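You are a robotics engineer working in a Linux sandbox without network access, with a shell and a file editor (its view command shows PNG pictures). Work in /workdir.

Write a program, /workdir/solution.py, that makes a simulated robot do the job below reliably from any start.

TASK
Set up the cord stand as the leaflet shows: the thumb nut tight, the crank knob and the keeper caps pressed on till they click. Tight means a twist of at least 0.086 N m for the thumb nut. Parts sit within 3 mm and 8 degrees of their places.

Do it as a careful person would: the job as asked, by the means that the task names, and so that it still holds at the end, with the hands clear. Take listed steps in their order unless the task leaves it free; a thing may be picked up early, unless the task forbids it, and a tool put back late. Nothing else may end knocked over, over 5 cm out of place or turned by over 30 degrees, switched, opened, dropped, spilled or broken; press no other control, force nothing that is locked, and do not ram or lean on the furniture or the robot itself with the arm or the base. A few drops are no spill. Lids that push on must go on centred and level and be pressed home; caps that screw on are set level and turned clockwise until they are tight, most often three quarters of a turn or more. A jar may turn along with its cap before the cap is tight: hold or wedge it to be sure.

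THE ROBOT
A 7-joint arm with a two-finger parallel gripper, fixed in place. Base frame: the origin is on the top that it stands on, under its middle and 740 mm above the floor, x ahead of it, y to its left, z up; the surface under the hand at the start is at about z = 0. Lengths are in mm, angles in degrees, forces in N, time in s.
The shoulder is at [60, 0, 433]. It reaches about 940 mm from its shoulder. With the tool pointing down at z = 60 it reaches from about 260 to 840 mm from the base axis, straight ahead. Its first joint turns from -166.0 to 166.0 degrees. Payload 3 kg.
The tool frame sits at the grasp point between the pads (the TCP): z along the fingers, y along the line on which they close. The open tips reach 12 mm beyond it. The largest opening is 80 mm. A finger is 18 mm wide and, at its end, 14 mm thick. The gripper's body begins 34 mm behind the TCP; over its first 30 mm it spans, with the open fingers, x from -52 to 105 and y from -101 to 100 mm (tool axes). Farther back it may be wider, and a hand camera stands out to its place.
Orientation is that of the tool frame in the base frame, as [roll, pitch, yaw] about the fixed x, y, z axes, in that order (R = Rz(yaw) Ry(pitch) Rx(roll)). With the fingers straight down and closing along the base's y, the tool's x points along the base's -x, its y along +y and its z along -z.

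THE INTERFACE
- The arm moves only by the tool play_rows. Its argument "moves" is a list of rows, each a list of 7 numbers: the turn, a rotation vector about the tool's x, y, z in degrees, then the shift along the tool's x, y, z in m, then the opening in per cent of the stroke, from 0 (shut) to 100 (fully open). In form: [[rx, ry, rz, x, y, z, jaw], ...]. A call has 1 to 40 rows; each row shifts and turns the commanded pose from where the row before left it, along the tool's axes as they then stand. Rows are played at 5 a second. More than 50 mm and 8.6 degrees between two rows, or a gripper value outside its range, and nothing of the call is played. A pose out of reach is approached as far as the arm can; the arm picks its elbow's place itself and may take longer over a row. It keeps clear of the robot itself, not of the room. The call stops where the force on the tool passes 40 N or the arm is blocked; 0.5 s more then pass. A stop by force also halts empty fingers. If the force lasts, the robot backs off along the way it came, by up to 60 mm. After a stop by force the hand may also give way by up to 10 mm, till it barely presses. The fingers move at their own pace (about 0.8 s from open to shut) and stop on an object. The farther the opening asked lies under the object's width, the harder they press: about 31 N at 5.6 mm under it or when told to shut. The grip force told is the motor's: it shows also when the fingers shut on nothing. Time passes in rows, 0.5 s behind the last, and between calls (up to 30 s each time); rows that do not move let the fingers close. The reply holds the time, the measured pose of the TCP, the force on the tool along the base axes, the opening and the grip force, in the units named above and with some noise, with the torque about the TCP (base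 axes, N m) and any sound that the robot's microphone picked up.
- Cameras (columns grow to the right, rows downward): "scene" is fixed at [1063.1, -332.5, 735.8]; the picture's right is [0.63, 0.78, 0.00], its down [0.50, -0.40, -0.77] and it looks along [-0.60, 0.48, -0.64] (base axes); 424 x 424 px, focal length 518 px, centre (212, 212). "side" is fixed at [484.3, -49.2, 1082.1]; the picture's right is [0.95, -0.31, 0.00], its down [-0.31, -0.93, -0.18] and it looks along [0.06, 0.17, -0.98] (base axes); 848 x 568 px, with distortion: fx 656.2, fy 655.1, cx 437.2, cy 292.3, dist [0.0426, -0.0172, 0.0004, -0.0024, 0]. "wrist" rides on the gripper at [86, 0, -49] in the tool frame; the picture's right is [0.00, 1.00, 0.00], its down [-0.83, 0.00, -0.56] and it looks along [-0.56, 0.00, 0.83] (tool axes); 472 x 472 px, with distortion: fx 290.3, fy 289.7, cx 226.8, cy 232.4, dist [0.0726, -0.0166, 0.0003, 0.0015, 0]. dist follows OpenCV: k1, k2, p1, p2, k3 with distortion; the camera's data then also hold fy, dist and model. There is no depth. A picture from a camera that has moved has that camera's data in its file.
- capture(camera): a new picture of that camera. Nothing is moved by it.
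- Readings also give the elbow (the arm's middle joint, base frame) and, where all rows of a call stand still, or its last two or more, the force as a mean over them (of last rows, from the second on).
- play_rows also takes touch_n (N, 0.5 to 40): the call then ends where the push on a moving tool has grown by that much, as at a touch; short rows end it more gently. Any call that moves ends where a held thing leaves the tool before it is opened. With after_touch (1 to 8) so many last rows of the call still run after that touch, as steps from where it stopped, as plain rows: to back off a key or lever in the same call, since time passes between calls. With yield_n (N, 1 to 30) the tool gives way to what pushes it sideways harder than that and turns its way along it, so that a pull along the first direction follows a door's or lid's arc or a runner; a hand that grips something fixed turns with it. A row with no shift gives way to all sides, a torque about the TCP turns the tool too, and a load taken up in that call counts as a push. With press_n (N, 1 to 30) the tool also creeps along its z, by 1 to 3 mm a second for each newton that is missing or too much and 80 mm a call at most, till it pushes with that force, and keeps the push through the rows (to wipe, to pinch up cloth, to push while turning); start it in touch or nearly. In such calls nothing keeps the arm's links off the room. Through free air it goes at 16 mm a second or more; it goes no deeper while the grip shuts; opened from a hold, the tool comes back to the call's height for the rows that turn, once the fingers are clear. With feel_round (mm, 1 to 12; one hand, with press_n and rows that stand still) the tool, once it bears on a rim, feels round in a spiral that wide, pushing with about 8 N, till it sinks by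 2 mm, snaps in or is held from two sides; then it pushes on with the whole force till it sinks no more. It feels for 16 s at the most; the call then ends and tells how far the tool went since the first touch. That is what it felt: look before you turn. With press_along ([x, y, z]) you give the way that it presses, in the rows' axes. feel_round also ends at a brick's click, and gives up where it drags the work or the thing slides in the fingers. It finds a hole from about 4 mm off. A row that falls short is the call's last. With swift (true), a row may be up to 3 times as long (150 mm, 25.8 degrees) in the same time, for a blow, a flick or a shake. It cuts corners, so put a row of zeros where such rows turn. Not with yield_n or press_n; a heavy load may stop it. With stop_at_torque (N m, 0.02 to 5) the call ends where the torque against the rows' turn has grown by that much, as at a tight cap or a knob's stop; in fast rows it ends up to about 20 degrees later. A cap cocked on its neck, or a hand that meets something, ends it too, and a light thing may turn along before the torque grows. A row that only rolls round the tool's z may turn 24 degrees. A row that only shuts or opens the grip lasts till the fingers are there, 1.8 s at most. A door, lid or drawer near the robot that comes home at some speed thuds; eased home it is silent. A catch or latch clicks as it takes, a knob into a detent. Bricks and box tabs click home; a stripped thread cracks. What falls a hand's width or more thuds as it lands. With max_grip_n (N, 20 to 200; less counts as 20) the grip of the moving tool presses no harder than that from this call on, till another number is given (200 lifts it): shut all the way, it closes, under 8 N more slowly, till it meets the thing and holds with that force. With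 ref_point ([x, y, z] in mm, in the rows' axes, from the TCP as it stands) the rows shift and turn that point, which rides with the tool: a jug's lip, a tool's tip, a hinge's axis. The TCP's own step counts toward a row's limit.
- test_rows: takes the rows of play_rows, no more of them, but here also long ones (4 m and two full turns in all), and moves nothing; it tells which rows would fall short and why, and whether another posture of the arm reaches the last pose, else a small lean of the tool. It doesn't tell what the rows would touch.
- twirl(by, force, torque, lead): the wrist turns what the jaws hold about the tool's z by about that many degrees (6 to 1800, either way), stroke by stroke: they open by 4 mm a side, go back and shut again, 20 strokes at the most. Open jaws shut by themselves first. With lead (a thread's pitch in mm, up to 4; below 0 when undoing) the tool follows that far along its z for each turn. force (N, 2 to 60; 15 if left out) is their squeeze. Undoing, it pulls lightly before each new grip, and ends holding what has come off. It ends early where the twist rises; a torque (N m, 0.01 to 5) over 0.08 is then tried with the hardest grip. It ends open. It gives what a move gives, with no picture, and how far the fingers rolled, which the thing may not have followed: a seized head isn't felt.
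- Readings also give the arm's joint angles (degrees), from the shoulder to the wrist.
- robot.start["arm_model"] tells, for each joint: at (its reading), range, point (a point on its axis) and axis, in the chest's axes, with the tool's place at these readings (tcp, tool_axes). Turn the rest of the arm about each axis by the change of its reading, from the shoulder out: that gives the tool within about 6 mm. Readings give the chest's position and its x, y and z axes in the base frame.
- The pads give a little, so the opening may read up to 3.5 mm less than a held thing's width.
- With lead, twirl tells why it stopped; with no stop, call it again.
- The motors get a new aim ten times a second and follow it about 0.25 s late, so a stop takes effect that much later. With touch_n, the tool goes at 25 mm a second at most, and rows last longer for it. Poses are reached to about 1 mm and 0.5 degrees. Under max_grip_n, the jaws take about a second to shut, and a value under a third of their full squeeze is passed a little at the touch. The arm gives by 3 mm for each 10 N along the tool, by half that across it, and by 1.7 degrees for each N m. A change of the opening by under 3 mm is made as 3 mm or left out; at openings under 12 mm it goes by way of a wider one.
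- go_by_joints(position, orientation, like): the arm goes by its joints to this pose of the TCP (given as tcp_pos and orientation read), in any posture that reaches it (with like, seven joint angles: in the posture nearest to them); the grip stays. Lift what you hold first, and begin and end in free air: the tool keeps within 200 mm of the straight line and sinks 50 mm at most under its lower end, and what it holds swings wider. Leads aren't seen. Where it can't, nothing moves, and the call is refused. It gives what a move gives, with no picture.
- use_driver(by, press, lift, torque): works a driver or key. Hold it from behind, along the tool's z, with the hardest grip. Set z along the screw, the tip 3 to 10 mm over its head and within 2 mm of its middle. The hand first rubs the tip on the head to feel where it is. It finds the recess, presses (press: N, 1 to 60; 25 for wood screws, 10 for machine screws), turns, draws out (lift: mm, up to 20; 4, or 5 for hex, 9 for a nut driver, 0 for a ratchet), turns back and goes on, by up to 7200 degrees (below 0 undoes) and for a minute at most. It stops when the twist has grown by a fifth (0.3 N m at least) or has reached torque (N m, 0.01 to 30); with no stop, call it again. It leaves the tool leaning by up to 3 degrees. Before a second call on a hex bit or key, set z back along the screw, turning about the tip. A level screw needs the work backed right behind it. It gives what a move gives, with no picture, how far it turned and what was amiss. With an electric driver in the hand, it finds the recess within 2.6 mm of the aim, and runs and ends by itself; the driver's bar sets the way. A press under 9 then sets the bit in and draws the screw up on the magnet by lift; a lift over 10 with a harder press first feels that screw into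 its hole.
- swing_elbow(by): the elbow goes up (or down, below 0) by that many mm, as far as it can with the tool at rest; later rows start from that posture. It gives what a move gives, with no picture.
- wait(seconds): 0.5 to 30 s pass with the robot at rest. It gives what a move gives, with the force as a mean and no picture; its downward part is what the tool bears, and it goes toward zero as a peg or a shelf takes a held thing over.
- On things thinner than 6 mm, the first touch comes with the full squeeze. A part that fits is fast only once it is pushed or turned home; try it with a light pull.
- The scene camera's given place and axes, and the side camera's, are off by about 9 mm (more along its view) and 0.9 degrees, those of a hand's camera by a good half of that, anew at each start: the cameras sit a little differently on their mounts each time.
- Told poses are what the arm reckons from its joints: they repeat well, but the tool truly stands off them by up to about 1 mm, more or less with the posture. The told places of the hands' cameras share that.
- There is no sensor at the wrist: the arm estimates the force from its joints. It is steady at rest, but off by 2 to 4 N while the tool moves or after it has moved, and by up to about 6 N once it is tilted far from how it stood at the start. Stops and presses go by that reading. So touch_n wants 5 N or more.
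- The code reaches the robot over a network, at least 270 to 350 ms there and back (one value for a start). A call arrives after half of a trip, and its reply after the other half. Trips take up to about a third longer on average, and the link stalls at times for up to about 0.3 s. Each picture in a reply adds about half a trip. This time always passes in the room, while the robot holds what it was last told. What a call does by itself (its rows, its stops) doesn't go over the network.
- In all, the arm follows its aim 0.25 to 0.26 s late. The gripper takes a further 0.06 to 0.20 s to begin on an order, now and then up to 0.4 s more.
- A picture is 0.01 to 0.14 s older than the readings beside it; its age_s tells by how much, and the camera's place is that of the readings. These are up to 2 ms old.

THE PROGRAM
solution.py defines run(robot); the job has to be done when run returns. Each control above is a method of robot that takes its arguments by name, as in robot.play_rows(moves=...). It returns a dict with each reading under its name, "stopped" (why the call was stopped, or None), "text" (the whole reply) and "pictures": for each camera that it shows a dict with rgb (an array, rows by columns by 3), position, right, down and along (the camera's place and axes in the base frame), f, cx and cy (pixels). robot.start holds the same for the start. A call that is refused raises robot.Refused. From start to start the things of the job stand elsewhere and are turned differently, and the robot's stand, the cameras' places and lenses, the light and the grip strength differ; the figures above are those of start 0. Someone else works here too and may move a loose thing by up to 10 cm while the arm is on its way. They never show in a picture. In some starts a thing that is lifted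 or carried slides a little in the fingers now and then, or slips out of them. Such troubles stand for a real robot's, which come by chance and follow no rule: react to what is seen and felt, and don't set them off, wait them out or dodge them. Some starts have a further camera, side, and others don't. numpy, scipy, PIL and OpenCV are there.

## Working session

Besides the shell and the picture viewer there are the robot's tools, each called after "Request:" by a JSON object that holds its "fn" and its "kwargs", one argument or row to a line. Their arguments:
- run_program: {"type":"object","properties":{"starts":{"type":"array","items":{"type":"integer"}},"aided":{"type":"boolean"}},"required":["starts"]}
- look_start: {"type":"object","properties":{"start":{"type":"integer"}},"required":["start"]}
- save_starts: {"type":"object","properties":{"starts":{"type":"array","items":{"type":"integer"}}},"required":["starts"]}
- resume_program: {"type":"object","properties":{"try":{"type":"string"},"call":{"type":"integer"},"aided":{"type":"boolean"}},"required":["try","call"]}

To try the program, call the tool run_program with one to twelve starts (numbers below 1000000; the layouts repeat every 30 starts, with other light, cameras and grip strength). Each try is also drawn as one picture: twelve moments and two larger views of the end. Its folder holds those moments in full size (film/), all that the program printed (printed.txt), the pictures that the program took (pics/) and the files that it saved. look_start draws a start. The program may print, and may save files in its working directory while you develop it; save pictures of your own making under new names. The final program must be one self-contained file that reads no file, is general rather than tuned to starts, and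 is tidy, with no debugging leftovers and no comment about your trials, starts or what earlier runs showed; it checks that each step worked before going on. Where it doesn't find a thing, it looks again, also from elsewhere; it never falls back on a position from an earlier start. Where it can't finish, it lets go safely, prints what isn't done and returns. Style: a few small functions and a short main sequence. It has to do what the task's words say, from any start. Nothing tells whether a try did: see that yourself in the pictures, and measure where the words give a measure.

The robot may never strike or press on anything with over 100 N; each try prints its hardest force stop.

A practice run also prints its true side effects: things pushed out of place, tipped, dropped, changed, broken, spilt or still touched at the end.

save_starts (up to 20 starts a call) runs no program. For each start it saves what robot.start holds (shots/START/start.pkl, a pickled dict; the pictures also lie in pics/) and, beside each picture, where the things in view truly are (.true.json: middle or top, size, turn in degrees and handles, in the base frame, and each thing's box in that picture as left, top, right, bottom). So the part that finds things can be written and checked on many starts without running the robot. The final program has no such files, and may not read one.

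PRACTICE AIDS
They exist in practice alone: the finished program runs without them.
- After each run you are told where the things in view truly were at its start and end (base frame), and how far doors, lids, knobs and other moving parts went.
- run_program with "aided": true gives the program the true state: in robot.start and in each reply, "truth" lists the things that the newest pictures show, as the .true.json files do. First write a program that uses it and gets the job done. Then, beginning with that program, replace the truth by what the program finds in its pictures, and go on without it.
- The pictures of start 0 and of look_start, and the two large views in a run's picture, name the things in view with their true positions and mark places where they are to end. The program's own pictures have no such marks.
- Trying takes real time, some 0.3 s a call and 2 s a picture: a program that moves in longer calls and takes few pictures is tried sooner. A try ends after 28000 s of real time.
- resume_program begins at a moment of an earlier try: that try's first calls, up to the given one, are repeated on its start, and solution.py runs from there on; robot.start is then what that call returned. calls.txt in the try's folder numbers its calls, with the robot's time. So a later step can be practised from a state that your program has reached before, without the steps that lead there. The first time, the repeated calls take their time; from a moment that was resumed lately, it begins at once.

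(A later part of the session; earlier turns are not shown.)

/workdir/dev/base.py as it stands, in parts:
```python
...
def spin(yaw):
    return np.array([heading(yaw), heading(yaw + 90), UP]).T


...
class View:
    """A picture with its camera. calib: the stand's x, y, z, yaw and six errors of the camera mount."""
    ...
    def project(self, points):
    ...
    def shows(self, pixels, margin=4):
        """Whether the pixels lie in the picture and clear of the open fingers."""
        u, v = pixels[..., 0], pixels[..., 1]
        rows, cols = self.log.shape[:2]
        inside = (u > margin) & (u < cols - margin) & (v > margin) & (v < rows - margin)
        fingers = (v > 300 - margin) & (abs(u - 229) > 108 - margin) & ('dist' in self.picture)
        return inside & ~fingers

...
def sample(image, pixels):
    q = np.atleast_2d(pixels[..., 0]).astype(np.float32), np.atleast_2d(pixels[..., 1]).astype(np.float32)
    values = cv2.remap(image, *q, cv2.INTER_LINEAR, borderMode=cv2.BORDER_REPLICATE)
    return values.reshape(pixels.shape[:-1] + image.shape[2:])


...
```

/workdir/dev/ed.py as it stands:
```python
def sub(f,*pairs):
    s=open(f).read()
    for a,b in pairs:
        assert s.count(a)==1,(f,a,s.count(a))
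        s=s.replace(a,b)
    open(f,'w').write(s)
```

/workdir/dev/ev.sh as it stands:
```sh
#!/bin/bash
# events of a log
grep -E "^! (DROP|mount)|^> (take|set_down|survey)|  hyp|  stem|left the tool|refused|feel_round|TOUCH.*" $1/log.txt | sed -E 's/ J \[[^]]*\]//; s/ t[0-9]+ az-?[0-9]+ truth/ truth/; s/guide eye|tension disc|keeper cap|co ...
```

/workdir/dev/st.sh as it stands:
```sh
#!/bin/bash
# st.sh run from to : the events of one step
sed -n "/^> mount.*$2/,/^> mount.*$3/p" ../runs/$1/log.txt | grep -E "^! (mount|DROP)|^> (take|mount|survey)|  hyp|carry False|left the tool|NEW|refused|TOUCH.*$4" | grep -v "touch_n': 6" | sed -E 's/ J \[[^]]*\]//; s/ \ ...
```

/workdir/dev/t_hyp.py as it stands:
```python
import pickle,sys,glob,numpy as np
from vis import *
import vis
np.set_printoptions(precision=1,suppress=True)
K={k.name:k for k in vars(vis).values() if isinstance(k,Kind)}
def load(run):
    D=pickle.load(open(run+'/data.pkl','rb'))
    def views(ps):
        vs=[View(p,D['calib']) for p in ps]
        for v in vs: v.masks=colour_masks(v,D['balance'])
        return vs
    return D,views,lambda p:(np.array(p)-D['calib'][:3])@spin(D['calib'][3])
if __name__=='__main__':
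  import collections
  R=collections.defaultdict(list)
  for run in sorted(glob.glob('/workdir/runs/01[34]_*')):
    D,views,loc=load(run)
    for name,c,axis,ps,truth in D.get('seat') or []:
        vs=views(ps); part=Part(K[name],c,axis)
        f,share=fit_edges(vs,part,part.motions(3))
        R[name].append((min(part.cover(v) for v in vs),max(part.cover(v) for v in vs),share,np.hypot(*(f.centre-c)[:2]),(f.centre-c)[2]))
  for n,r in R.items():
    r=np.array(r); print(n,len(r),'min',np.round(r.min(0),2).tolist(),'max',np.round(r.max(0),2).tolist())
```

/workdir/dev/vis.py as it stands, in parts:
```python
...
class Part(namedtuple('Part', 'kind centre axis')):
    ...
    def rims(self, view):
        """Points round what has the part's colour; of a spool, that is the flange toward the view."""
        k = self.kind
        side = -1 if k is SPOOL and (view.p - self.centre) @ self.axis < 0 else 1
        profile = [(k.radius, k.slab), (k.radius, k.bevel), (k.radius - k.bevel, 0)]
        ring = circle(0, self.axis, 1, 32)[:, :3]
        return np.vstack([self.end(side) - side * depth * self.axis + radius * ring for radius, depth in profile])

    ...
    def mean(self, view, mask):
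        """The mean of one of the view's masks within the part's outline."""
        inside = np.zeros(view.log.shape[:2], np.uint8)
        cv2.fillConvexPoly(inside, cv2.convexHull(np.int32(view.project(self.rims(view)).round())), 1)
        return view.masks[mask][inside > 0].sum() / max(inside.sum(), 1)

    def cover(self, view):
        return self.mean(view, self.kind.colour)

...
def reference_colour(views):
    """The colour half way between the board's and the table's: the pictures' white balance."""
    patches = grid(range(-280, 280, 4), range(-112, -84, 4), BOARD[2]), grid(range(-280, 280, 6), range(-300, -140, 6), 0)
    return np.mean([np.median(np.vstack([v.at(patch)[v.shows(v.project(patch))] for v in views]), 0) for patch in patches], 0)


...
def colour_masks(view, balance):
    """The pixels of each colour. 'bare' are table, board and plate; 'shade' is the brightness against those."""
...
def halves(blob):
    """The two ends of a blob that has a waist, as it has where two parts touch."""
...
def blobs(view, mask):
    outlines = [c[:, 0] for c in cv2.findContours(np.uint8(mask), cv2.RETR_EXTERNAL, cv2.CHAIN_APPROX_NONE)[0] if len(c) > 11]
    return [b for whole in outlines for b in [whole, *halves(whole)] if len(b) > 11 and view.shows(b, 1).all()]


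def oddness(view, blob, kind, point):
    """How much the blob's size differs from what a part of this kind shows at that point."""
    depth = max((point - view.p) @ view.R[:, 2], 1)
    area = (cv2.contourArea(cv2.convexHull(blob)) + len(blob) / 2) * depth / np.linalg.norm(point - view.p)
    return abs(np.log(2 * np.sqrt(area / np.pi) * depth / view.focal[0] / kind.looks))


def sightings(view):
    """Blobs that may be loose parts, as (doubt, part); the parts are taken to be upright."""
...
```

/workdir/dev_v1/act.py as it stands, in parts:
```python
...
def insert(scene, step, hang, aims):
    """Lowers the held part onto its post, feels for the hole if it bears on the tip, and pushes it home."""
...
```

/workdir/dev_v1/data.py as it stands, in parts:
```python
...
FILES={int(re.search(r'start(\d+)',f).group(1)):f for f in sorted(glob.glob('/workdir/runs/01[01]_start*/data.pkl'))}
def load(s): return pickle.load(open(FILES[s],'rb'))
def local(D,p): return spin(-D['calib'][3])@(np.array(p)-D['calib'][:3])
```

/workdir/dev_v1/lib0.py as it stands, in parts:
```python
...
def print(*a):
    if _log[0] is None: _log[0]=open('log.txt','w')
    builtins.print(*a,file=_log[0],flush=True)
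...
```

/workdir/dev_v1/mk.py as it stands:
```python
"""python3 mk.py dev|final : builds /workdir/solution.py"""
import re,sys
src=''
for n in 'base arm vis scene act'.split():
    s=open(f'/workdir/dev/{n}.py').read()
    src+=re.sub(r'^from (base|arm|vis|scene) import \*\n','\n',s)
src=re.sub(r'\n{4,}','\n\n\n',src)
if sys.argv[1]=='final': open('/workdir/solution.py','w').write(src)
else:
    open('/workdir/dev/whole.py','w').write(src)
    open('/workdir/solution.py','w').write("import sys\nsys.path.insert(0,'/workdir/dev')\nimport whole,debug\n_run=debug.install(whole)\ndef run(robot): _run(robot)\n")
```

View /workdir/runs/042_start45/clutter.png

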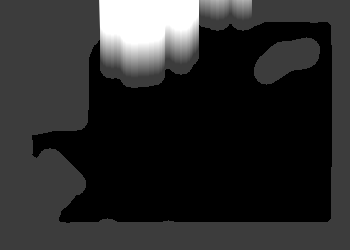

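```bash
cd /workdir/dev; cat data.py | head -30; cat > /tmp/t.py <<'EOF'
import sys; sys.path.insert(0,'/workdir/dev')
from data import *
import act
from act import *
np.set_printoptions(precision=2,suppress=True)
A={'spool':[], 'other':[]}
for s in sorted(FILES):
    D=load(s); V=[View(p,D['calib']) for p in D['cal']+D['survey']]
    bal=reference_colour(V)
    T=[local(D,t['centre']) for t in D['truth'] if t['name'].endswith('spool')]
    for v in V:
        v.masks=colour_masks(v,bal)
        for d,p in sightings(v):
            if p.kind is SPOOL:
                px=v.project(p.rims(v)); m=np.zeros(v.log.shape[:2],np.uint8); cv2.fillConvexPoly(m,cv2.convexHull(np.int32(px)),1); m=(m>0)&v.masks['blue']
                if m.sum()<20: continue
                c=(v.log-bal)[m]; r=np.median(c[:,0]-c[:,1]); b=np.median(c[:,2]-c[:,1])
                big=cv2.dilate(np.uint8(m),np.ones((25,25)))>0
                A['spool' if min(np.hypot(*(t-p.centre)[:2]) for t in T)<30 else 'other'].append((r,b,np.median(v.masks['shade'][m]),c[:,1].std(),d,r/b,p.cover(v),*p.centre[:2]))
for k,a in A.items():
    a=np.array(a); print(k,len(a)); print(np.percentile(a,[0,5,25,50,75,95,100],axis=0))
EOF
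timeout 400 python3 /tmp/t.py
```

```text
import sys,pickle,glob,re
sys.path.insert(0,'/workdir/dev')
from base import *
from truth import things,frame
np.set_printoptions(precision=1,suppress=True,linewidth=200)
FILES={int(re.search(r'start(\d+)',f).group(1)):f for f in sorted(glob.glob('/workdir/runs/01[01]_start*/data.pkl'))}
def load(s): return pickle.load(open(FILES[s],'rb'))
def local(D,p): return spin(-D['calib'][3])@(np.array(p)-D['calib'][:3])
spool 51
[[  -0.43    0.52   -0.28    0.05    0.77   -0.57    0.37 -301.49   29.27]
 [  -0.42    0.58   -0.25    0.07    0.88   -0.56    0.59 -292.2    39.32]
 [  -0.41    0.68   -0.2     0.08    1.18   -0.55    0.86 -265.73   63.09]
 [  -0.39    0.72   -0.17    0.1     3.08   -0.53    0.92 -187.01   96.72]
 [  -0.3     0.74   -0.08    0.12    5.01   -0.45    0.93  -90.7   142.31]
 [  -0.2     0.75    0.1     0.17    7.31   -0.33    0.95  -22.61  151.32]
 [  -0.15    0.76    0.15    0.19    9.03   -0.29    0.96   17.61  154.8 ]]
other 4
[[  -0.44    0.77   -1.28    0.09    2.07   -0.54    0.96 -559.18 -210.94]
 [  -0.44    0.78   -1.26    0.09    2.45   -0.54    0.96 -558.72 -210.79]
 [  -0.44    0.81   -1.19    0.09    4.01   -0.53    0.99 -556.9  -210.15]
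 [  -0.43    0.82   -1.13    0.09    4.75   -0.51    1.   -551.62 -209.17]
 [  -0.38    0.83   -0.97    0.13    4.97   -0.46    1.   -324.55 -110.65]
 [  -0.26    0.83   -0.68    0.2     5.25   -0.34    1.    209.56  124.1 ]
 [  -0.24    0.83   -0.61    0.22    5.32   -0.31    1.    343.09  182.79]]
```

```bash
cd /workdir/dev; cat > /tmp/t.py <<'EOF'
import sys,glob; sys.path.insert(0,'/workdir/dev')
from t_why import *
np.set_printoptions(precision=2,suppress=True)
A={'spool':[], 'other':[]}
for run in sorted(glob.glob('/workdir/runs/04[23]_*')+glob.glob('/workdir/runs/03[578]_*')):
    D=pickle.load(open(run+'/data.pkl','rb')); c=D['calib']
    for name,near,pics,truth in D['hyp'][::2]:
        T=[spin(-c[3])@(np.array(t['centre'])-c[:3]) for t in truth or [] if t['name'].endswith('spool')]
        v=View(pics[-1],c); v.masks=colour_masks(v,D['balance'])
        for blob in blobs(v,v.masks['blue']):
            mid=(blob.min(0)+blob.max(0))/2; sh=np.median(sample(v.masks['shade'],mid+0.6*(blob-mid))); pt=v.hit(mid,60); o=10*oddness(v,blob,SPOOL,pt)
            if o<9 and np.linalg.norm(pt-v.p)<450: A['spool' if min([np.hypot(*(t-pt)[:2]) for t in T],default=99)<60 else 'other'].append((sh,o,*pt[:2]))
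for k,a in A.items():
    a=np.array(a); print(k,len(a)); print(np.percentile(a,[0,2,10,25,50,75,95,100],axis=0).T)
print(np.array(A['other'])[::3].round(1).tolist())
EOF
timeout 500 python3 /tmp/t.py
```

```text
Traceback (most recent call last):
  File "/tmp/t.py", line 7, in <module>
    for name,near,pics,truth in D['hyp'][::2]:
                                ~~~~~~~~^^^^^
TypeError: 'NoneType' object is not subscriptable
```

```bash
cd /workdir/dev; sed -i "s/D\['hyp'\]\[::2\]/(D['hyp'] or [])[::2]/" /tmp/t.py; timeout 500 python3 /tmp/t.py
```

```text
spool 54
[[  -0.38   -0.36   -0.27   -0.23   -0.16   -0.07    0.16    0.22]
 [   0.02    0.05    0.12    0.22    0.4     0.71    0.98    1.79]
 [-306.56 -306.48 -305.   -290.38 -195.81 -179.96    3.     37.76]
 [-260.26 -201.26 -197.77   40.89   61.61  102.58  147.69  152.94]]
other 1
[[ -0.43  -0.43  -0.43  -0.43  -0.43  -0.43  -0.43  -0.43]
 [  8.2    8.2    8.2    8.2    8.2    8.2    8.2    8.2 ]
 [275.12 275.12 275.12 275.12 275.12 275.12 275.12 275.12]
 [172.72 172.72 172.72 172.72 172.72 172.72 172.72 172.72]]
[[-0.4, 8.2, 275.1, 172.7]]
```

```bash
cd /workdir/dev; cat > /tmp/t.py <<'EOF'
import sys,glob; sys.path.insert(0,'/workdir/dev')
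from t_why import *
D=pickle.load(open('/workdir/runs/042_start45/data.pkl','rb')); c=D['calib']
done=0
for name,near,pics,truth in D['hyp'][:9]:
    for p in pics:
        v=View(p,c); v.masks=colour_masks(v,D['balance'])
        for d,q in sightings(v):
            if q.kind is SPOOL and q.centre[0]>200:
                print(name,round(d,1),q.centre,round(q.mean(v,'shade'),2))
                if d<2 and not done:
                    done=1; im=p['rgb'].copy(); m=im.copy(); m[v.masks['blue']]=(255,0,0); cv2.imwrite('/tmp/a.png',np.hstack([im,m])[...,::-1])
EOF
timeout 500 python3 /tmp/t.py
```

```text
tension disc 1.8 [281.3  87.4  36.5] -0.21
tension disc 1.2 [304.8  91.   36.5] -0.21
```

View /tmp/a.png

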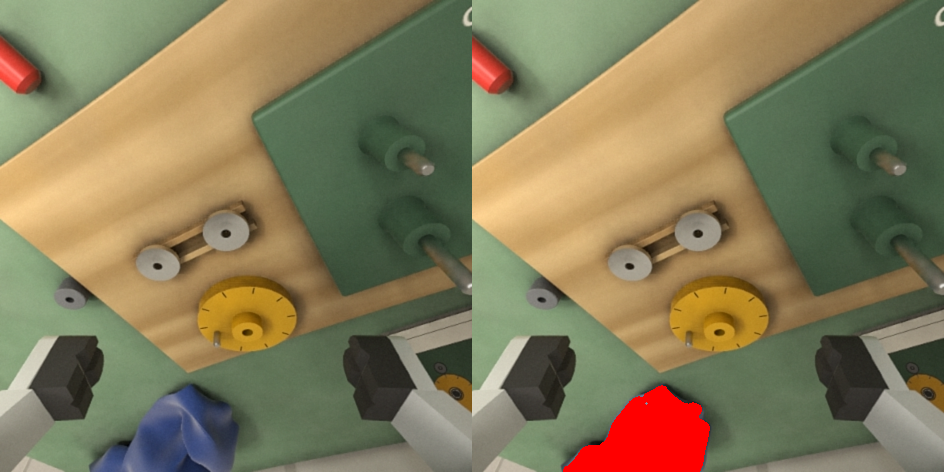

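```bash
cd /workdir/dev && cat > /tmp/e.py <<'EOF'
import sys; sys.path.insert(0,'/workdir/dev')
from ed import sub
sub('vis.py',("""    outlines = [c[:, 0] for c in cv2.findContours(np.uint8(mask), cv2.RETR_EXTERNAL, cv2.CHAIN_APPROX_NONE)[0] if len(c) > 11]
    return [b for whole in outlines for b in [whole, *halves(whole)] if len(b) > 11 and view.shows(b, 1).all()]
""","""    outlines = cv2.findContours(np.uint8(mask), cv2.RETR_EXTERNAL, cv2.CHAIN_APPROX_NONE)[0]
    whole = [c[:, 0] for c in outlines if len(c) > 11 and view.shows(c, 1).all()]
    return whole + [half for blob in whole for half in halves(blob) if len(half) > 11]
"""))
EOF
python3 /tmp/e.py && timeout 200 python3 /tmp/t.py; echo '{"max":14,"per":2,"seed":2,"p":0.45}' > inject.json; python3 mk.py dev
```

```text
undefined: set() lines 1273 longest 126
eye [(0, 0, 0, 44, 8), (51, 50, -40, 40, 18), (44, 50, -32, 45, 8)]
```

Request:
{"fn": "run_program", "kwargs": {
  "starts": [61,66,67,70,76,82],
  "aided": true
}}

```text
start 61: the program ran to its end; ended at 2092 s after 1138 calls; force stops 1, the hardest at 40 N; side effects: none; picture: runs/044_start61/film.png
truly, at the start (base frame, mm): cord spool middle [402.0, -171.0, 37.0], turned 98.0 degrees; guide eye middle [270.0, -195.0, 33.0], turned 0.0 degrees; tension disc middle [265.0, -633.0, 19.0], turned -90.0 degrees; cord spool middle [380.0, -248.0, 37.0], turned 14.0 degrees; guide eye middle [270.0, -265.0, 33.0], turned 0.0 degrees; tension disc middle [265.0, -688.0, 19.0], turned -90.0 degrees; tension spring middle [147.0, -807.0, 8.0], turned 52.0 degrees; measuring wheel middle [350.0, -663.0, 21.0], turned -90.0 degrees; pinch roller middle [218.0, -692.0, 16.0], turned -75.0 degrees; thumb nut middle [104.0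, -432.0, 7.0], turned 114.0 degrees; crank knob middle [177.0, -714.0, 17.0], turned 13.0 degrees; keeper cap middle [61.0, -215.0, 8.0], turned -52.0 degrees; keeper cap middle [281.0, -157.0, 17.0], turned -109.0 degrees; keeper cap middle [53.0, -466.0, 8.0], turned 77.0 degrees; cord stand base middle [285.0, -455.0, 51.0], turned -90.0 degrees; cord stand parts board middle [285.0, -455.0, 10.0], turned -90.0 degrees
truly, at the end (base frame, mm): cord spool middle [247.0, -357.0, 51.0], turned 83.0 degrees; guide eye middle [255.0, -416.0, 47.0], turned 90.0 degrees; tension disc middle [285.0, -458.0, 52.0], turned -90.0 degrees; cord spool middle [324.0, -357.0, 51.0], turned 1.0 degrees; guide eye middle [315.0, -416.0, 47.0], turned -90.0 degrees; tension disc middle [285.0, -458.0, 58.0], turned -30.0 degrees; tension spring middle [285.0, -457.0, 69.0], turned 10.0 degrees; measuring wheel middle [305.0, -535.0, 61.0], turned -93.0 degrees; pinch roller middle [252.0, -535.0, 56.0], turned -60.0 degrees; thumb nut middle [285.0, -457.0, 83.0], turned 110.0 degrees; crank knob middle [304.0, -563.0, 74.0], turned -120.0 degrees; keeper cap middle [305.0, -535.0, 81.0], turned 49.0 degrees; keeper cap middle [247.0, -357.0, 88.0], turned -109.0 degrees; keeper cap middle [323.0, -357.0, 88.0], turned 107.0 degrees; cord stand base middle [285.0, -455.0, 51.0], turned -90.0 degrees; cord stand parts board middle [285.0, -455.0, 10.0], turned -90.0 degrees
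guide eye: the part has slipped
guide eye: the part has slipped
cord spool: the part has slipped
The cord stand is set up.

start 66: the program ran to its end; ended at 2144 s after 1117 calls; force stops 0; side effects: none; picture: runs/044_start66/film.png
truly, at the start (base frame, mm): cord spool middle [827.0, 287.0, 37.0], turned 95.0 degrees; guide eye middle [725.0, 343.0, 33.0], turned -45.0 degrees; tension disc middle [412.0, 37.0, 19.0], turned -135.0 degrees; cord spool middle [711.0, 248.0, 37.0], turned 18.0 degrees; guide eye middle [675.0, 294.0, 33.0], turned -45.0 degrees; tension disc middle [373.0, -2.0, 19.0], turned -135.0 degrees; tension spring middle [265.0, 29.0, 17.0], turned -109.0 degrees; measuring wheel middle [444.0, -56.0, 21.0], turned -36.0 degrees; pinch roller middle [300.0, -49.0, 7.0], turned -163.0 degrees; thumb nut middle [443.0, 185.0, 16.0], turned -136.0 degrees; crank knob middle [313.0, 25.0, 17.0], turned 51.0 degrees; keeper cap middle [736.0, 447.0, 8.0], turned 10.0 degrees; keeper cap middle [734.0, 384.0, 17.0], turned -72.0 degrees; keeper cap middle [490.0, 278.0, 8.0], turned -147.0 degrees
truly, at the end (base frame, mm): cord spool middle [595.0, 245.0, 51.0], turned -166.0 degrees; guide eye middle [602.0, 156.0, 47.0], turned 45.0 degrees; tension disc middle [550.0, 147.0, 52.0], turned -105.0 degrees; cord spool middle [648.0, 191.0, 51.0], turned 2.0 degrees; guide eye middle [559.0, 198.0, 47.0], turned 45.0 degrees; tension disc middle [551.0, 146.0, 58.0], turned -75.0 degrees; tension spring middle [551.0, 147.0, 69.0], turned -142.0 degrees; measuring wheel middle [510.0, 78.0, 61.0], turned -123.0 degrees; pinch roller middle [472.0, 116.0, 56.0], turned -133.0 degrees; thumb nut middle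 [551.0, 147.0, 83.0], turned -141.0 degrees; crank knob middle [494.0, 55.0, 74.0], turned 73.0 degrees; keeper cap middle [595.0, 245.0, 88.0], turned -87.0 degrees; keeper cap middle [510.0, 78.0, 81.0], turned -95.0 degrees; keeper cap middle [648.0, 191.0, 88.0], turned -57.0 degrees; cord stand base middle [552.0, 149.0, 51.0], turned -135.0 degrees; cord stand parts board middle [552.0, 149.0, 10.0], turned -135.0 degrees
guide eye: the part has slipped
guide eye: the part has slipped
spring: the part has slipped
measuring wheel: the part has slipped
keeper cap: the part is no longer there
The cord stand is set up.

start 67: the program ran to its end; ended at 2129 s after 1116 calls; force stops 0; side effects: none; picture: runs/044_start67/film.png
truly, at the start (base frame, mm): cord spool middle [737.0, 269.0, 37.0], turned -135.0 degrees; guide eye middle [689.0, 308.0, 33.0], turned -45.0 degrees; tension disc middle [376.0, 2.0, 19.0], turned -135.0 degrees; cord spool middle [692.0, 198.0, 37.0], turned -135.0 degrees; guide eye middle [640.0, 258.0, 33.0], turned -45.0 degrees; tension disc middle [337.0, -37.0, 19.0], turned -135.0 degrees; tension spring middle [266.0, -80.0, 5.0], turned -45.0 degrees; measuring wheel middle [415.0, -80.0, 21.0], turned -135.0 degrees; pinch roller middle [180.0, 30.0, 7.0], turned -17.0 degrees; thumb nut middle [479.0, 257.0, 10.0], turned 0.0 degrees; crank knob middle [218.0, -43.0, 8.0], turned -176.0 degrees; keeper cap middle [670.0, 500.0, 8.0], turned -170.0 degrees; keeper cap middle [683.0, 397.0, 8.0], turned 13.0 degrees; keeper cap middle [383.0, 143.0, 17.0], turned -116.0 degrees; cord stand base middle [516.0, 113.0, 51.0], turned -135.0 degrees; cord stand parts board middle [516.0, 113.0,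 10.0], turned -135.0 degrees
truly, at the end (base frame, mm): cord spool middle [613.0, 156.0, 51.0], turned -135.0 degrees; guide eye middle [566.0, 120.0, 47.0], turned -135.0 degrees; tension disc middle [514.0, 112.0, 58.0], turned -150.0 degrees; cord spool middle [559.0, 210.0, 51.0], turned -120.0 degrees; guide eye middle [523.0, 163.0, 47.0], turned 45.0 degrees; tension disc middle [515.0, 112.0, 52.0], turned -90.0 degrees; tension spring middle [515.0, 112.0, 69.0], turned -20.0 degrees; measuring wheel middle [474.0, 43.0, 61.0], turned -136.0 degrees; pinch roller middle [435.0, 81.0, 56.0], turned -122.0 degrees; thumb nut middle [515.0, 112.0, 83.0], turned -69.0 degrees; crank knob middle [454.0, 23.0, 74.0], turned -60.0 degrees; keeper cap middle [474.0, 43.0, 81.0], turned -119.0 degrees; keeper cap middle [559.0, 210.0, 88.0], turned 27.0 degrees; keeper cap middle [613.0, 156.0, 88.0], turned 153.0 degrees; cord stand base middle [516.0, 113.0, 51.0], turned -135.0 degrees; cord stand parts board middle [516.0, 113.0, 10.0], turned -135.0 degrees
spring: the fingers did not find the part
crank knob: the part has slipped
cord spool: the part has slipped
The cord stand is set up.

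start 70: the program ran to its end; ended at 2437 s after 1379 calls; force stops 0; side effects: none; picture: runs/044_start70/film.png
truly, at the start (base frame, mm): cord spool middle [778.0, 309.0, 37.0], turned 36.0 degrees; guide eye middle [689.0, 379.0, 33.0], turned -45.0 degrees; tension disc middle [376.0, 72.0, 19.0], turned -135.0 degrees; cord spool middle [658.0, 134.0, 33.0], turned -153.0 degrees; guide eye middle [640.0, 329.0, 33.0], turned -45.0 degrees; tension disc middle [337.0, 33.0, 19.0], turned -135.0 degrees; tension spring middle [254.0, -22.0, 8.0], turned -13.0 degrees; measuring wheel middle [433.0, -32.0, 21.0], turned 94.0 degrees; pinch roller middle [171.0, 105.0, 7.0], turned -154.0 degrees; thumb nut middle [481.0, 388.0, 7.0], turned -41.0 degrees; crank knob middle [299.0, 16.0, 17.0], turned -87.0 degrees; keeper cap middle [656.0, 419.0, 17.0], turned 176.0 degrees; keeper cap middle [601.0, 501.0, 8.0], turned -38.0 degrees; keeper cap middle [522.0, 414.0, 8.0], turned -154.0 degrees
truly, at the end (base frame, mm): cord spool middle [559.0, 281.0, 51.0], turned -85.0 degrees; guide eye middle [566.0, 191.0, 47.0], turned 45.0 degrees; tension disc middle [515.0, 182.0, 52.0], turned -120.0 degrees; cord spool middle [613.0, 227.0, 51.0], turned -38.0 degrees; guide eye middle [523.0, 233.0, 47.0], turned 45.0 degrees; tension disc middle [515.0, 182.0, 58.0], turned -105.0 degrees; tension spring middle [515.0, 182.0, 69.0], turned -52.0 degrees; measuring wheel middle [474.0, 113.0, 61.0], turned -134.0 degrees; pinch roller middle [436.0, 151.0, 56.0], turned 153.0 degrees; thumb nut middle [515.0, 183.0, 83.0], turned -74.0 degrees; crank knob middle [455.0, 93.0, 74.0], turned 152.0 degrees; keeper cap middle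 [613.0, 227.0, 88.0], turned 116.0 degrees; keeper cap middle [559.0, 280.0, 88.0], turned -53.0 degrees; keeper cap middle [474.0, 113.0, 81.0], turned 165.0 degrees; cord stand base middle [517.0, 184.0, 51.0], turned -135.0 degrees; cord stand parts board middle [516.0, 184.0, 10.0], turned -135.0 degrees
cord spool: the fingers did not find the part
cord spool: no cord spool was found
cord spool: the part is no longer there
The cord stand is set up.

start 76: the program ran to its end; ended at 616 s after 352 calls; force stops 0; side effects: none; picture: runs/044_start76/film.png
truly, at the start (base frame, mm): cord spool middle [310.0, -710.0, 37.0], turned 168.0 degrees; guide eye middle [343.0, -654.0, 33.0], turned -135.0 degrees; tension disc middle [37.0, -341.0, 19.0], turned 135.0 degrees; cord spool middle [245.0, -646.0, 37.0], turned 173.0 degrees; guide eye middle [294.0, -605.0, 33.0], turned -135.0 degrees; tension disc middle [-2.0, -302.0, 19.0], turned 135.0 degrees; tension spring middle [68.0, -269.0, 17.0], turned 128.0 degrees; measuring wheel middle [-71.0, -406.0, 21.0], turned 53.0 degrees; pinch roller middle [-83.0, -172.0, 7.0], turned 117.0 degrees; thumb nut middle [191.0, -264.0, 7.0], turned -69.0 degrees; crank knob middle [-20.0, -199.0, 8.0], turned 162.0 degrees; keeper cap middle [445.0, -506.0, 8.0], turned 134.0 degrees; keeper cap middle [510.0, -567.0, 8.0], turned 29.0 degrees; keeper cap middle [334.0, -432.0, 8.0], turned 171.0 degrees; cord stand base middle [149.0, -481.0, 51.0], turned 135.0 degrees; cord stand parts board middle [149.0, -481.0, 10.0], turned 135.0 degrees
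truly, at the end (base frame, mm): cord spool middle [310.0, -710.0, 37.0], turned 168.0 degrees; guide eye middle [194.0, -521.0, 27.0], turned -76.0 degrees; tension disc middle [37.0, -341.0, 19.0], turned 135.0 degrees; cord spool middle [245.0, -646.0, 37.0], turned 173.0 degrees; guide eye middle [155.0, -530.0, 47.0], turned -45.0 degrees; tension disc middle [-2.0, -302.0, 19.0], turned 135.0 degrees; tension spring middle [68.0, -269.0, 17.0], turned 128.0 degrees; measuring wheel middle [-71.0, -406.0, 21.0], turned 53.0 degrees; pinch roller middle [-83.0, -172.0, 7.0], turned 117.0 degrees; thumb nut middle [191.0, -264.0, 7.0], turned -69.0 degrees; crank knob middle [-20.0, -199.0, 8.0], turned 162.0 degrees; keeper cap middle [445.0, -506.0, 8.0], turned 134.0 degrees; keeper cap middle [510.0, -567.0, 8.0], turned 29.0 degrees; keeper cap middle [334.0, -432.0, 8.0], turned 171.0 degrees; cord stand base middle [148.0, -481.0, 51.0], turned 135.0 degrees; cord stand parts board middle [148.0, -481.0, 10.0], turned 135.0 degrees
guide eye: the fingers did not find the part
guide eye: the part is no longer there
guide eye: the hand has no room or does not reach there
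guide eye: the hand has no room or does not reach there
guide eye: the hand has no room or does not reach there
guide eye: the hand has no room or does not reach there
guide eye: the hand has no room or does not reach there
guide eye: the hand has no room or does not reach there
guide eye: the hand has no room or does not reach there
guide eye: the hand has no room or does not reach there
guide eye: the hand has no room or does not reach there
guide eye: the hand has no room or does not reach there
Stopped: the guide eye could not be mounted. Not mounted: guide eye, tension disc, tension disc, spring, thumb nut, pinch roller, measuring wheel, crank knob, cord spool, cord spool, keeper cap, keeper cap, keeper cap

start 82: the program ran to its end; ended at 2186 s after 1107 calls; force stops 0; side effects: none; picture: runs/044_start82/film.png
truly, at the start (base frame, mm): cord spool middle [829.0, 270.0, 37.0], turned 176.0 degrees; guide eye middle [725.0, 343.0, 33.0], turned -45.0 degrees; tension disc middle [412.0, 37.0, 19.0], turned -135.0 degrees; cord spool middle [758.0, 204.0, 37.0], turned 106.0 degrees; guide eye middle [675.0, 294.0, 33.0], turned -45.0 degrees; tension disc middle [373.0, -2.0, 19.0], turned -135.0 degrees; tension spring middle [250.0, 0.0, 8.0], turned -80.0 degrees; measuring wheel middle [462.0, -77.0, 21.0], turned 151.0 degrees; pinch roller middle [281.0, 96.0, 7.0], turned 162.0 degrees; thumb nut middle [443.0, 199.0, 16.0], turned 39.0 degrees; crank knob middle [273.0, -71.0, 8.0], turned 23.0 degrees; keeper cap middle [711.0, 415.0, 17.0], turned -53.0 degrees; keeper cap middle [755.0, 453.0, 8.0], turned -78.0 degrees; keeper cap middle [506.0, 355.0, 8.0], turned -20.0 degrees; cord stand base middle [551.0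, 149.0, 51.0], turned -135.0 degrees
truly, at the end (base frame, mm): cord spool middle [594.0, 245.0, 51.0], turned -105.0 degrees; guide eye middle [602.0, 156.0, 47.0], turned -135.0 degrees; tension disc middle [551.0, 147.0, 52.0], turned -135.0 degrees; cord spool middle [648.0, 191.0, 51.0], turned 106.0 degrees; guide eye middle [558.0, 198.0, 47.0], turned 45.0 degrees; tension disc middle [550.0, 147.0, 58.0], turned -79.0 degrees; tension spring middle [550.0, 146.0, 69.0], turned 99.0 degrees; measuring wheel middle [510.0, 78.0, 61.0], turned -140.0 degrees; pinch roller middle [471.0, 116.0, 56.0], turned 148.0 degrees; thumb nut middle [550.0, 147.0, 83.0], turned -132.0 degrees; crank knob middle [488.0, 60.0, 74.0], turned -20.0 degrees; keeper cap middle [594.0, 245.0, 88.0], turned -51.0 degrees; keeper cap middle [509.0, 78.0, 81.0], turned 173.0 degrees; keeper cap middle [648.0, 191.0, 88.0], turned -36.0 degrees; cord stand base middle [552.0, 149.0, 51.0], turned -135.0 degrees; cord stand parts board middle [552.0, 149.0, 10.0], turned -135.0 degrees
tension disc: the part has slipped
thumb nut: the part has slipped
keeper cap: the part has slipped
The cord stand is set up.
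```

```bash
cd /workdir/dev; for s in 61 66 67 70 82; do echo "$s drops $(grep -c '^! DROP' ../runs/044_start$s/log.txt) $(grep '^  crank' ../runs/044_start$s/log.txt | sed -E 's/truth d=\[[^]]*\] tilt [0-9]+//' | tr '\n' ' ')"; done; grep -B4 -A3 -m1 "force limit\|stops so far" ../runs/044_start61/log.txt | cut -c1-250; ./ev.sh ../runs/044_start76 | head -24
```

```text
61 drops 7   crank 0.0  yaw -0   crank 359.5  yaw -0 
66 drops 6   crank 98.5  yaw 99   crank 99.0  yaw 99   crank 1.5  yaw -0 
67 drops 4   crank 1.0  yaw -0   crank 358.5  yaw -1   crank 359.0  yaw -1 
70 drops 2   crank 230.0  yaw -131   crank 1.0  yaw -1 
82 drops 5   crank 286.0  yaw -74   crank 1.5  yaw -0 
  cover 0.71 keeper cap@[-297.2   -3.3   17. ] t0 az0 truth d=[-0.4 -0.6 -0. ] tilt 0 yaw -19
  cover 0.72 guide eye@[-260.   -15.2   47. ] t90 az92 truth d=[  0.5   0.3 -14. ] tilt 0 yaw 90
   #189 play_rows 6 {'touch_n': 12} t=272 [269.5, -194.2, 68.1] F [-1.8, 3.2, -0.3] gap 26.3 0.0 J [27, 43, -43, 155, 108, 30, -30] 
   #190 play_rows 10 {'touch_n': 12} t=275 [270.0, -194.6, 53.2] F [-2.1, 0.6, 0.5] gap 26.3 0.1 J [26, 47, -41, 154, 111, 31, -31] 
   #191 play_rows 1  t=276 [270.0, -194.6, 53.5] F [-1.3, 0.0, 0.2] gap 7.9 26.2 J [26, 47, -41, 154, 111, 31, -31] ['stops so far: 1, the hardest at 40 N', 'stopped in row 1: the force on the tool passed its limit at 40 N (the readings are from afte
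> lower  guide eye 23 44.00 [90 270] [call 191]
   #192 play_rows 7  t=278 [269.5, -194.5, 102.1] F [-1.9, 0.2, -0.3] gap 7.9 25.7 J [30, 35, -48, 159, 99, 26, -25] ['stops so far: 1, the hardest at 40 N']
   #193 play_rows 12  t=280 [277.9, -241.4, 102.5] F [-0.8, 2.0, 0.3] gap 0.0 19.5 J [26, 40, -52, 154, 93, 30, -45] ['stops so far: 1, the hardest at 40 N', 'stopped in row 4: the held thing left the tool; the commanded pose is now the measured one'
> survey [call 25]
 hyp c-5.7 m7.6 t90 | c0.4 m14.0 t0 | c2.3 m11.1 t88 @[-259.9 -14.8 47.1] truth d=[ 0.5 1.6 -14.1] tilt 0 yaw 90
 stem [-0.0, -0.0, -1.0] az-180 truth d=[ 0.5 1.6 -14. ] tilt 0 yaw 90
> take G(c25 P([-259.9 -14.8 49. ] y-87 l0) w18/36 lay0 h40 True) d712 rel115 [call 106]
! DROP P([-39.6 30.2 108.8] y-180 l-0) row 12/15
 carry False P([-40. 30. 88.] y-180 l0) d539 rel35 [-62.0, 35.0, -15.0, 126.0, 24.0, 21.0, -52.0] the held thing left the tool
! mount TROUBLE the fingers did not find the part
 hyp c-7.0 m7.0 t0 | c-1.1 m13.1 t90 | c-0.2 m5.0 t7 @[-72.7 5. 26. ] truth d=[12.7 -7.3 1. ] tilt 90 yaw 97
 stem [0.81, -0.59, 0.07] az-36 truth d=[12.7 -7.3 2. ] tilt 90 yaw 97
> take G(c246 P([-71.6 3.9 36.9] y174 l-20) w18/36 lay-25 h21 False) d551 rel25 [call 144]
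! mount TROUBLE the part is no longer there
 hyp c-4.4 m10.9 t90 | c-2.7 m14.2 t90 | c1.6 m15.9 t0 @[-190. -14.4 47. ] truth d=[ -0.1 1.1 -14. ] tilt 0 yaw 90
 stem [-0.0, -0.0, -1.0] az-180 truth d=[ -0.1 1.1 -14. ] tilt 0 yaw 90
> take G(c0 P([-190. -14.4 53. ] y-177 l0) w8/26 lay0 h44 True) d648 rel27 [call 167]
 #175 play_rows 13 {'touch_n': 8} t=258 [156.7, -530.3, 80.3] F [-2.1, -1.9, 1.5] gap 7.7 40.1 ['stopped in row 13: TOUCH']
 #177 play_rows 10 {'press_n': 10, , 'feel_round': 5} t=278 [154.8, -530.9, 65.9] F [9.2, -1.5, 8.7] gap 7.7 40.0 ['the tool went since the first touc
 hyp c-6.2 m7.5 t0 | c-1.8 m12.5 t90 | c0.0 m13.5 t90 @[-72.6 5.3 26.1] truth d=[12.7 -7.6 0.9] tilt 90 yaw 149
 stem [0.81, -0.59, 0.07] az-36 truth d=[12.7 -7.6 2. ] tilt 90 yaw 149
! mount TROUBLE the hand has no room or does not reach there
 hyp c-6.4 m8.5 t0 | c-2.0 m12.7 t90 | c-0.7 m13.5 t90 @[-72.5 5.3 25.9] truth d=[12.5 -7.7 1.1] tilt 90 yaw 149
 stem [0.81, -0.59, 0.07] az-36 truth d=[12.5 -7.7 2. ] tilt 90 yaw 149
! mount TROUBLE the hand has no room or does not reach there
 hyp c-6.2 m8.1 t0 | c-0.6 m13.9 t90 | c-0.1 m14.5 t90 @[-72.6 5.4 26. ] truth d=[12.6 -7.7 1. ] tilt 90 yaw 149
 stem [0.81, -0.59, 0.07] az-36 truth d=[12.6 -7.7 2. ] tilt 90 yaw 149
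```

```bash
cd /workdir/dev; ./st.sh 044_start70 spool cap | head -50; cat t_show.py | head -20
```

```text
> mount cord spool 23 #613
 hyp c-10.8 m4.5 t15 @[-65.3 136.6 32.8] t15 az90 e[-1. 0.6 0.2] tilt 15 yaw -18
> take G(c46 P([-65.3 142.9 56.4] y105 l0) w51/69 lay-15 h51 False) d616 rel-42 #633
 NEW spool [ -61.3 -200.1 28. ] 0 #649
 hyp c-13.6 m2.2 t0 @[ -60.2 -199.9 27.6] t0 az0 e[-1. -0.2 0.4] tilt 0 yaw 128
> take G(c0 P([ -60.2 -199.9 51.5] y-120 l0) w51/69 lay0 h52 True) d512 rel59 #664
> mount cord spool 23 #688
 hyp c-13.7 m3.1 t0 @[-274.3 97.3 36.3] t0 az0 e[-0.5 -0.4 0.7] tilt 0 yaw 171
> take G(c0 P([-274.3 97.3 60.5] y-150 l0) w51/69 lay0 h52 True) d781 rel52 #708
! DROP cord spool P([-97.7 -38.4 162.2] y-135 l0) row 11/14
 carry False P([-98. -38. 153.5] y-135 l0) d571 rel61 [24.0, 30.0, 5.0, 122.0, -5.0, 28.0, -57.0] the held thing left the tool
! mount TROUBLE the fingers did not find the part
> mount cord spool 23 #725
 NEW spool [-235.2 -72.8 35. ] 90 #731
 hyp c-11.2 m5.6 t0 @[-98. 38.1 50.6] t0 az0 e[-0.7 0.1 0.4] tilt 0 yaw 97
> survey 90 #741
 hyp c9.2 m20.0 t62 @[-245.5 -25.5 31.9] t62 az-59 e[ 10.3 -47.3 3.1] tilt 90 yaw -170
> survey 180 #819
 hyp 
! mount TROUBLE no cord spool was found
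> mount cord spool 23 #896
> survey 90 #896
 hyp c7.8 m17.3 t26 @[-245.2 -39.2 15.8] t26 az-43 e[ 10. -33.6 19.2] tilt 90 yaw -170
> survey 180 #974
 hyp c-10.1 m11.3 t90 @[-233.4 -72.5 34.5] t90 az100 e[-1.8 -0.3 0.5] tilt 90 yaw -170
> take G(c39 P([-229.4 -96.2 34.5] y-80 l50) w51/69 lay-40 h52 False) d688 rel108 #1055
! mount TROUBLE the part is no longer there
> mount cord spool 23 #1057
 hyp 
 hyp c-10.4 m13.0 t90 @[-233.5 -72.5 34.2] t90 az100 e[-1.7 -0.3 0.8] tilt 90 yaw -170
> take G(c45 P([-229.5 -96.2 34.5] y100 l-30) w51/69 lay50 h55 False) d688 rel-72 #1093
 NEW spool [ -63.4 -189.5 28. ] 180 #1109
 hyp c-13.9 m2.3 t0 @[ -61.8 -189.3 27.5] t0 az0 e[-1.6 -0.2 0.5] tilt 180 yaw 95
> take G(c0 P([ -61.8 -189.3 51.5] y-90 l0) w51/69 lay0 h52 True) d513 rel90 #1124
> mount keeper cap 80 #1148
"""python3 t_show.py run i j k : crops of the inspect views"""
from t_hyp import *
def crops(run,idx,size=70,out='/tmp/a.png',mask=None):
    D,views,loc=load('/workdir/runs/'+run); rows=[]
    for i in idx:
        name,near,ps,truth=D['hyp'][i]; vs=views(ps); row=[]
        for v in vs:
            u=np.int32(v.project(near)); im=np.pad(v.picture['rgb'],((size,size),(size,size),(0,0)))
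            m=np.pad(v.masks[mask or K[name].colour],size)
            a=im[u[1]:u[1]+2*size,u[0]:u[0]+2*size].copy(); b=a.copy(); b[m[u[1]:u[1]+2*size,u[0]:u[0]+2*size]]=(255,0,255)
            row+= [a,b]
        rows.append(np.hstack(row)); print(i,name,near)
    cv2.imwrite(out,cv2.resize(np.vstack(rows),None,fx=1.4,fy=1.4)[...,::-1])
if __name__=='__main__': crops(sys.argv[1],[int(a) for a in sys.argv[2:]])
```

```bash
cd /workdir/dev; for s in 66 82; do sed -n '/^> mount.*knob/,/^> check_seated/p' ../runs/044_start$s/log.txt | sed -n '/^> lower/,$p' | sed -E 's/ J \[[^]]*\]//; s/.press_along.: \[[^]]*\]//' | cut -c1-330 | tail -12; done; grep -h "feel_round" ../runs/04[234]*/log.txt | wc -l; grep -h "^> push_home" ../runs/04[234]*/log.txt | wc -l
```

```text
   #773 play_rows 13  t=1514 [490.3, 57.6, 104.2] F [-2.1, 0.3, 1.7] gap 15.1 25.2 
  carry True P([108.   20.7 104. ] y-150 l0) d434 rel67 [18.0, 26.0, -6.0, 146.0, 20.0, 8.0, -83.0] 
   #775 play_rows 13 {'touch_n': 8} t=1518 [490.1, 57.7, 88.7] F [-0.5, -0.5, 1.1] gap 15.1 25.1 
   #776 play_rows 4 {'touch_n': 8} t=1519 [490.0, 57.5, 81.7] F [-0.9, -0.6, 1.5] gap 15.1 25.1 
  inhand [('crank knob', array([-0.5,  0.1,  6.7]), 0)] tcp err [0.1 0.5 0.7]
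> push_home  crank knob 61 P([108.   20.7  81. ] y-150 l0) [call 777]
KEYS {'heard': 'snap'}
   #778 play_rows 10 {'press_n': 22, } t=1523 [489.8, 57.1, 79.3] F [-7.1, -3.9, 21.3] gap 15.1 25.3 ['heard: snap']
  inhand [('crank knob', array([ 0.1, -0.2,  6.3]), 1)] tcp err [0. 0. 0.]
   #780 play_rows 1  t=1525 [490.3, 57.1, 78.7] F [-0.2, -0.3, 0.4] gap 28.1 0.0 
   #781 play_rows 7  t=1528 [489.1, 57.8, 162.4] F [-0.6, -0.8, -1.8] gap 28.1 0.0 
> check_seated  crank knob 61 [call 781]
   #703 play_rows 14  t=1444 [488.7, 56.8, 103.7] F [-0.7, 3.5, 2.4] gap 15.1 28.0 
  carry True P([108.   20.7 104. ] y-180 l0) d432 rel38 [0.0, 26.0, 4.0, 146.0, -14.0, 8.0, -27.0] 
   #705 play_rows 13 {'touch_n': 8} t=1448 [488.3, 57.9, 88.5] F [-1.3, 0.8, 1.9] gap 15.1 27.7 
   #706 play_rows 4 {'touch_n': 8} t=1449 [488.7, 57.7, 82.1] F [-1.1, 2.7, 2.8] gap 15.1 28.0 
  inhand [('crank knob', array([-0.4, -1.4,  7.1]), 0)] tcp err [-0.1  0.   1.1]
> push_home  crank knob 61 P([108.   20.7  81. ] y-180 l0) [call 707]
KEYS {'heard': 'snap'}
   #708 play_rows 10 {'press_n': 22, } t=1453 [489.3, 57.8, 77.8] F [-5.9, 0.7, 21.3] gap 15.1 28.2 ['heard: snap']
  inhand [('crank knob', array([ 0.1, -1.1,  4.8]), 2)] tcp err [0. 0. 0.]
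   #710 play_rows 1  t=1455 [489.1, 57.8, 77.7] F [1.1, 0.9, 1.1] gap 28.1 0.1 
   #711 play_rows 7  t=1458 [488.5, 58.1, 160.3] F [-0.1, 3.5, -1.0] gap 28.1 0.1 
> check_seated  crank knob 61 [call 711]
3
127
```

```bash
cd /workdir/dev; cat > /tmp/t.py <<'EOF'
import pickle,glob,numpy as np
for run in sorted(glob.glob('/workdir/runs/04[234]_*')+glob.glob('/workdir/runs/038_*')):
    D=pickle.load(open(run+'/data.pkl','rb')); c=D['calib']; out=[]
    for kind,n,pic,pose,truth,gap in D['held']:
        w=[t for t in truth or [] if t['name'].endswith('wheel')]
        if w and w[0]['centre'][2]>55: out.append(f"{kind.split()[-1][0]}{(w[0]['yaw']-c[3]+180)%360-180:.0f}")
    print(run[-11:],' '.join(out))
EOF
python3 /tmp/t.py; sed -n '/^> mount.*cap 73/,$p' ../runs/044_start66/log.txt | sed -n '/^> lower/,$p' | sed -E 's/ J \[[^]]*\]//; s/.press_along.: \[[^]]*\]//' | cut -c1-200 | head -14
```

```text
038_start14 w-0 w-0 k-1 k-1 s6 s6 s6 s6 c6 c6 c6 c6 c6 c6
038_start19 w0 w0 k0 k1 s1 s1 s1 s1 c1 c1 c1 c1 c1 c1
038_start20 w0 w0 k-1 k-2 s-8 s-8 s-8 s-8 c-8 c-8 c-8 c-8 c-8 c-8
038_start21 w-1 w-1 k0 k1 s-2 s-2 s-2 s-2 c-2 c-2 c-2 c-2 c-2 c-2
038_start24 w-1 w-1 k-1 k-0 s-0 s-0 s-0 s-0 c-0 c-0 c-0 c-0 c-0 c-0
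038_start27 w0 w-1 k-2 k-3 s-2 s-2 s-2 s-2 c-2 c-2 c-2 c-2 c-2 c-2
038_start28 w2 w2 k3 k4 s3 s3 s3 s3 c3 c3 c3 c3 c3 c3
038_start29 w1 w1 k1 k3 s2 s2 s2 s2 c2 c2 c2 c2 c2 c2
042_start45 
042_start46 w5 w5
042_start52 w0 w0 k0 k0 s0 s0 s0 s0 c0 c0 c0 c0 c0 c0
043_start45 w-0 w-0 k-1 k-0 s-0 s-0 s-0 s-0 c-0 c-0 c-0 c-0 c-0 c-0
043_start46 w0 w0 k1 k3 s2 s2 s2 s2 c2 c2 c2 c2 c2 c2
044_start61 w-0 w-0 k-0 k1 s-3 s-3 s-3 s-3 s-3 c-3 c-3 c-3 c-3 c-3 c-3
044_start66 w-0 w-0 k1 k3 s12 s12 s12 s12 c12 c12 c12 c12 c12 c12
044_start67 w-1 w-1 k-1 k-1 k-1 s-1 s-1 s-1 s-1 s-1 c-1 c-1 c-1 c-1 c-1 c-1
044_start70 w-1 w-1 k0 k1 s1 s1 s1 s1 c1 c1 c1 c1 c1 c1
044_start76 
044_start82 w-0 w-0 k1 k3 s-5 s-5 s-5 s-5 c-5 c-5 c-5 c-5 c-5 c-5 c-5
> lower  keeper cap 73 13.50 [0 15 30 45 60 75] [call 1095]
   #1096 play_rows 4  t=2109 [775.0, 295.9, 54.0] F [0.1, -0.4, 0.9] gap 19.0 25.3 
   #1097 play_rows 19  t=2114 [508.8, 78.1, 109.1] F [-1.1, 0.6, 1.8] gap 18.7 24.8 
  carry True P([ 80.   20.  108.5] y-180 l0) d456 rel35 [14.0, 27.0, -3.0, 143.0, 8.0, 11.0, -41.0] 
   #1099 play_rows 13 {'touch_n': 8} t=2118 [509.2, 78.5, 93.3] F [-1.6, -0.1, 0.5] gap 18.7 25.1 
   #1100 play_rows 3 {'touch_n': 8} t=2119 [509.0, 78.6, 89.3] F [-0.3, 1.3, 3.1] gap 18.7 24.9 ['stopped in row 3: TOUCH']
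  inhand [('measuring wheel', array([ 0.5, -0.4, 28.3]), 0), ('crank knob', array([27.3, -6. , 15.3]), 0), ('keeper cap', array([-0.3, -1.1,  7.3]), 0)] tcp err [0. 0. 0.]
> push_home  keeper cap 73 P([80.  20.  86.5] y-180 l0) [call 1101]
   #1102 play_rows 10 {'press_n': 22, } t=2123 [509.2, 78.2, 87.5] F [-8.8, -2.0, 22.7] gap 19.0 24.7 ['heard: snap']
  inhand [('measuring wheel', array([-0.3, -0.7, 26.5]), 0), ('crank knob', array([27.2, -5.6, 13.4]), 0), ('keeper cap', array([-0.4, -0.7,  6.5]), 0)] tcp err [0. 0. 0.]
   #1104 play_rows 1  t=2125 [509.1, 78.2, 87.3] F [-1.2, 0.0, 1.2] gap 31.7 0.1 
   #1105 play_rows 6  t=2127 [508.8, 78.4, 162.4] F [-1.7, -0.2, 0.6] gap 31.7 0.0 
> check_seated  keeper cap 73 [call 1105]
   #1106 play_rows 2  t=2129 [509.1, 78.9, 170.2] F [-0.8, -0.8, 0.6] gap 31.7 0.1 
```

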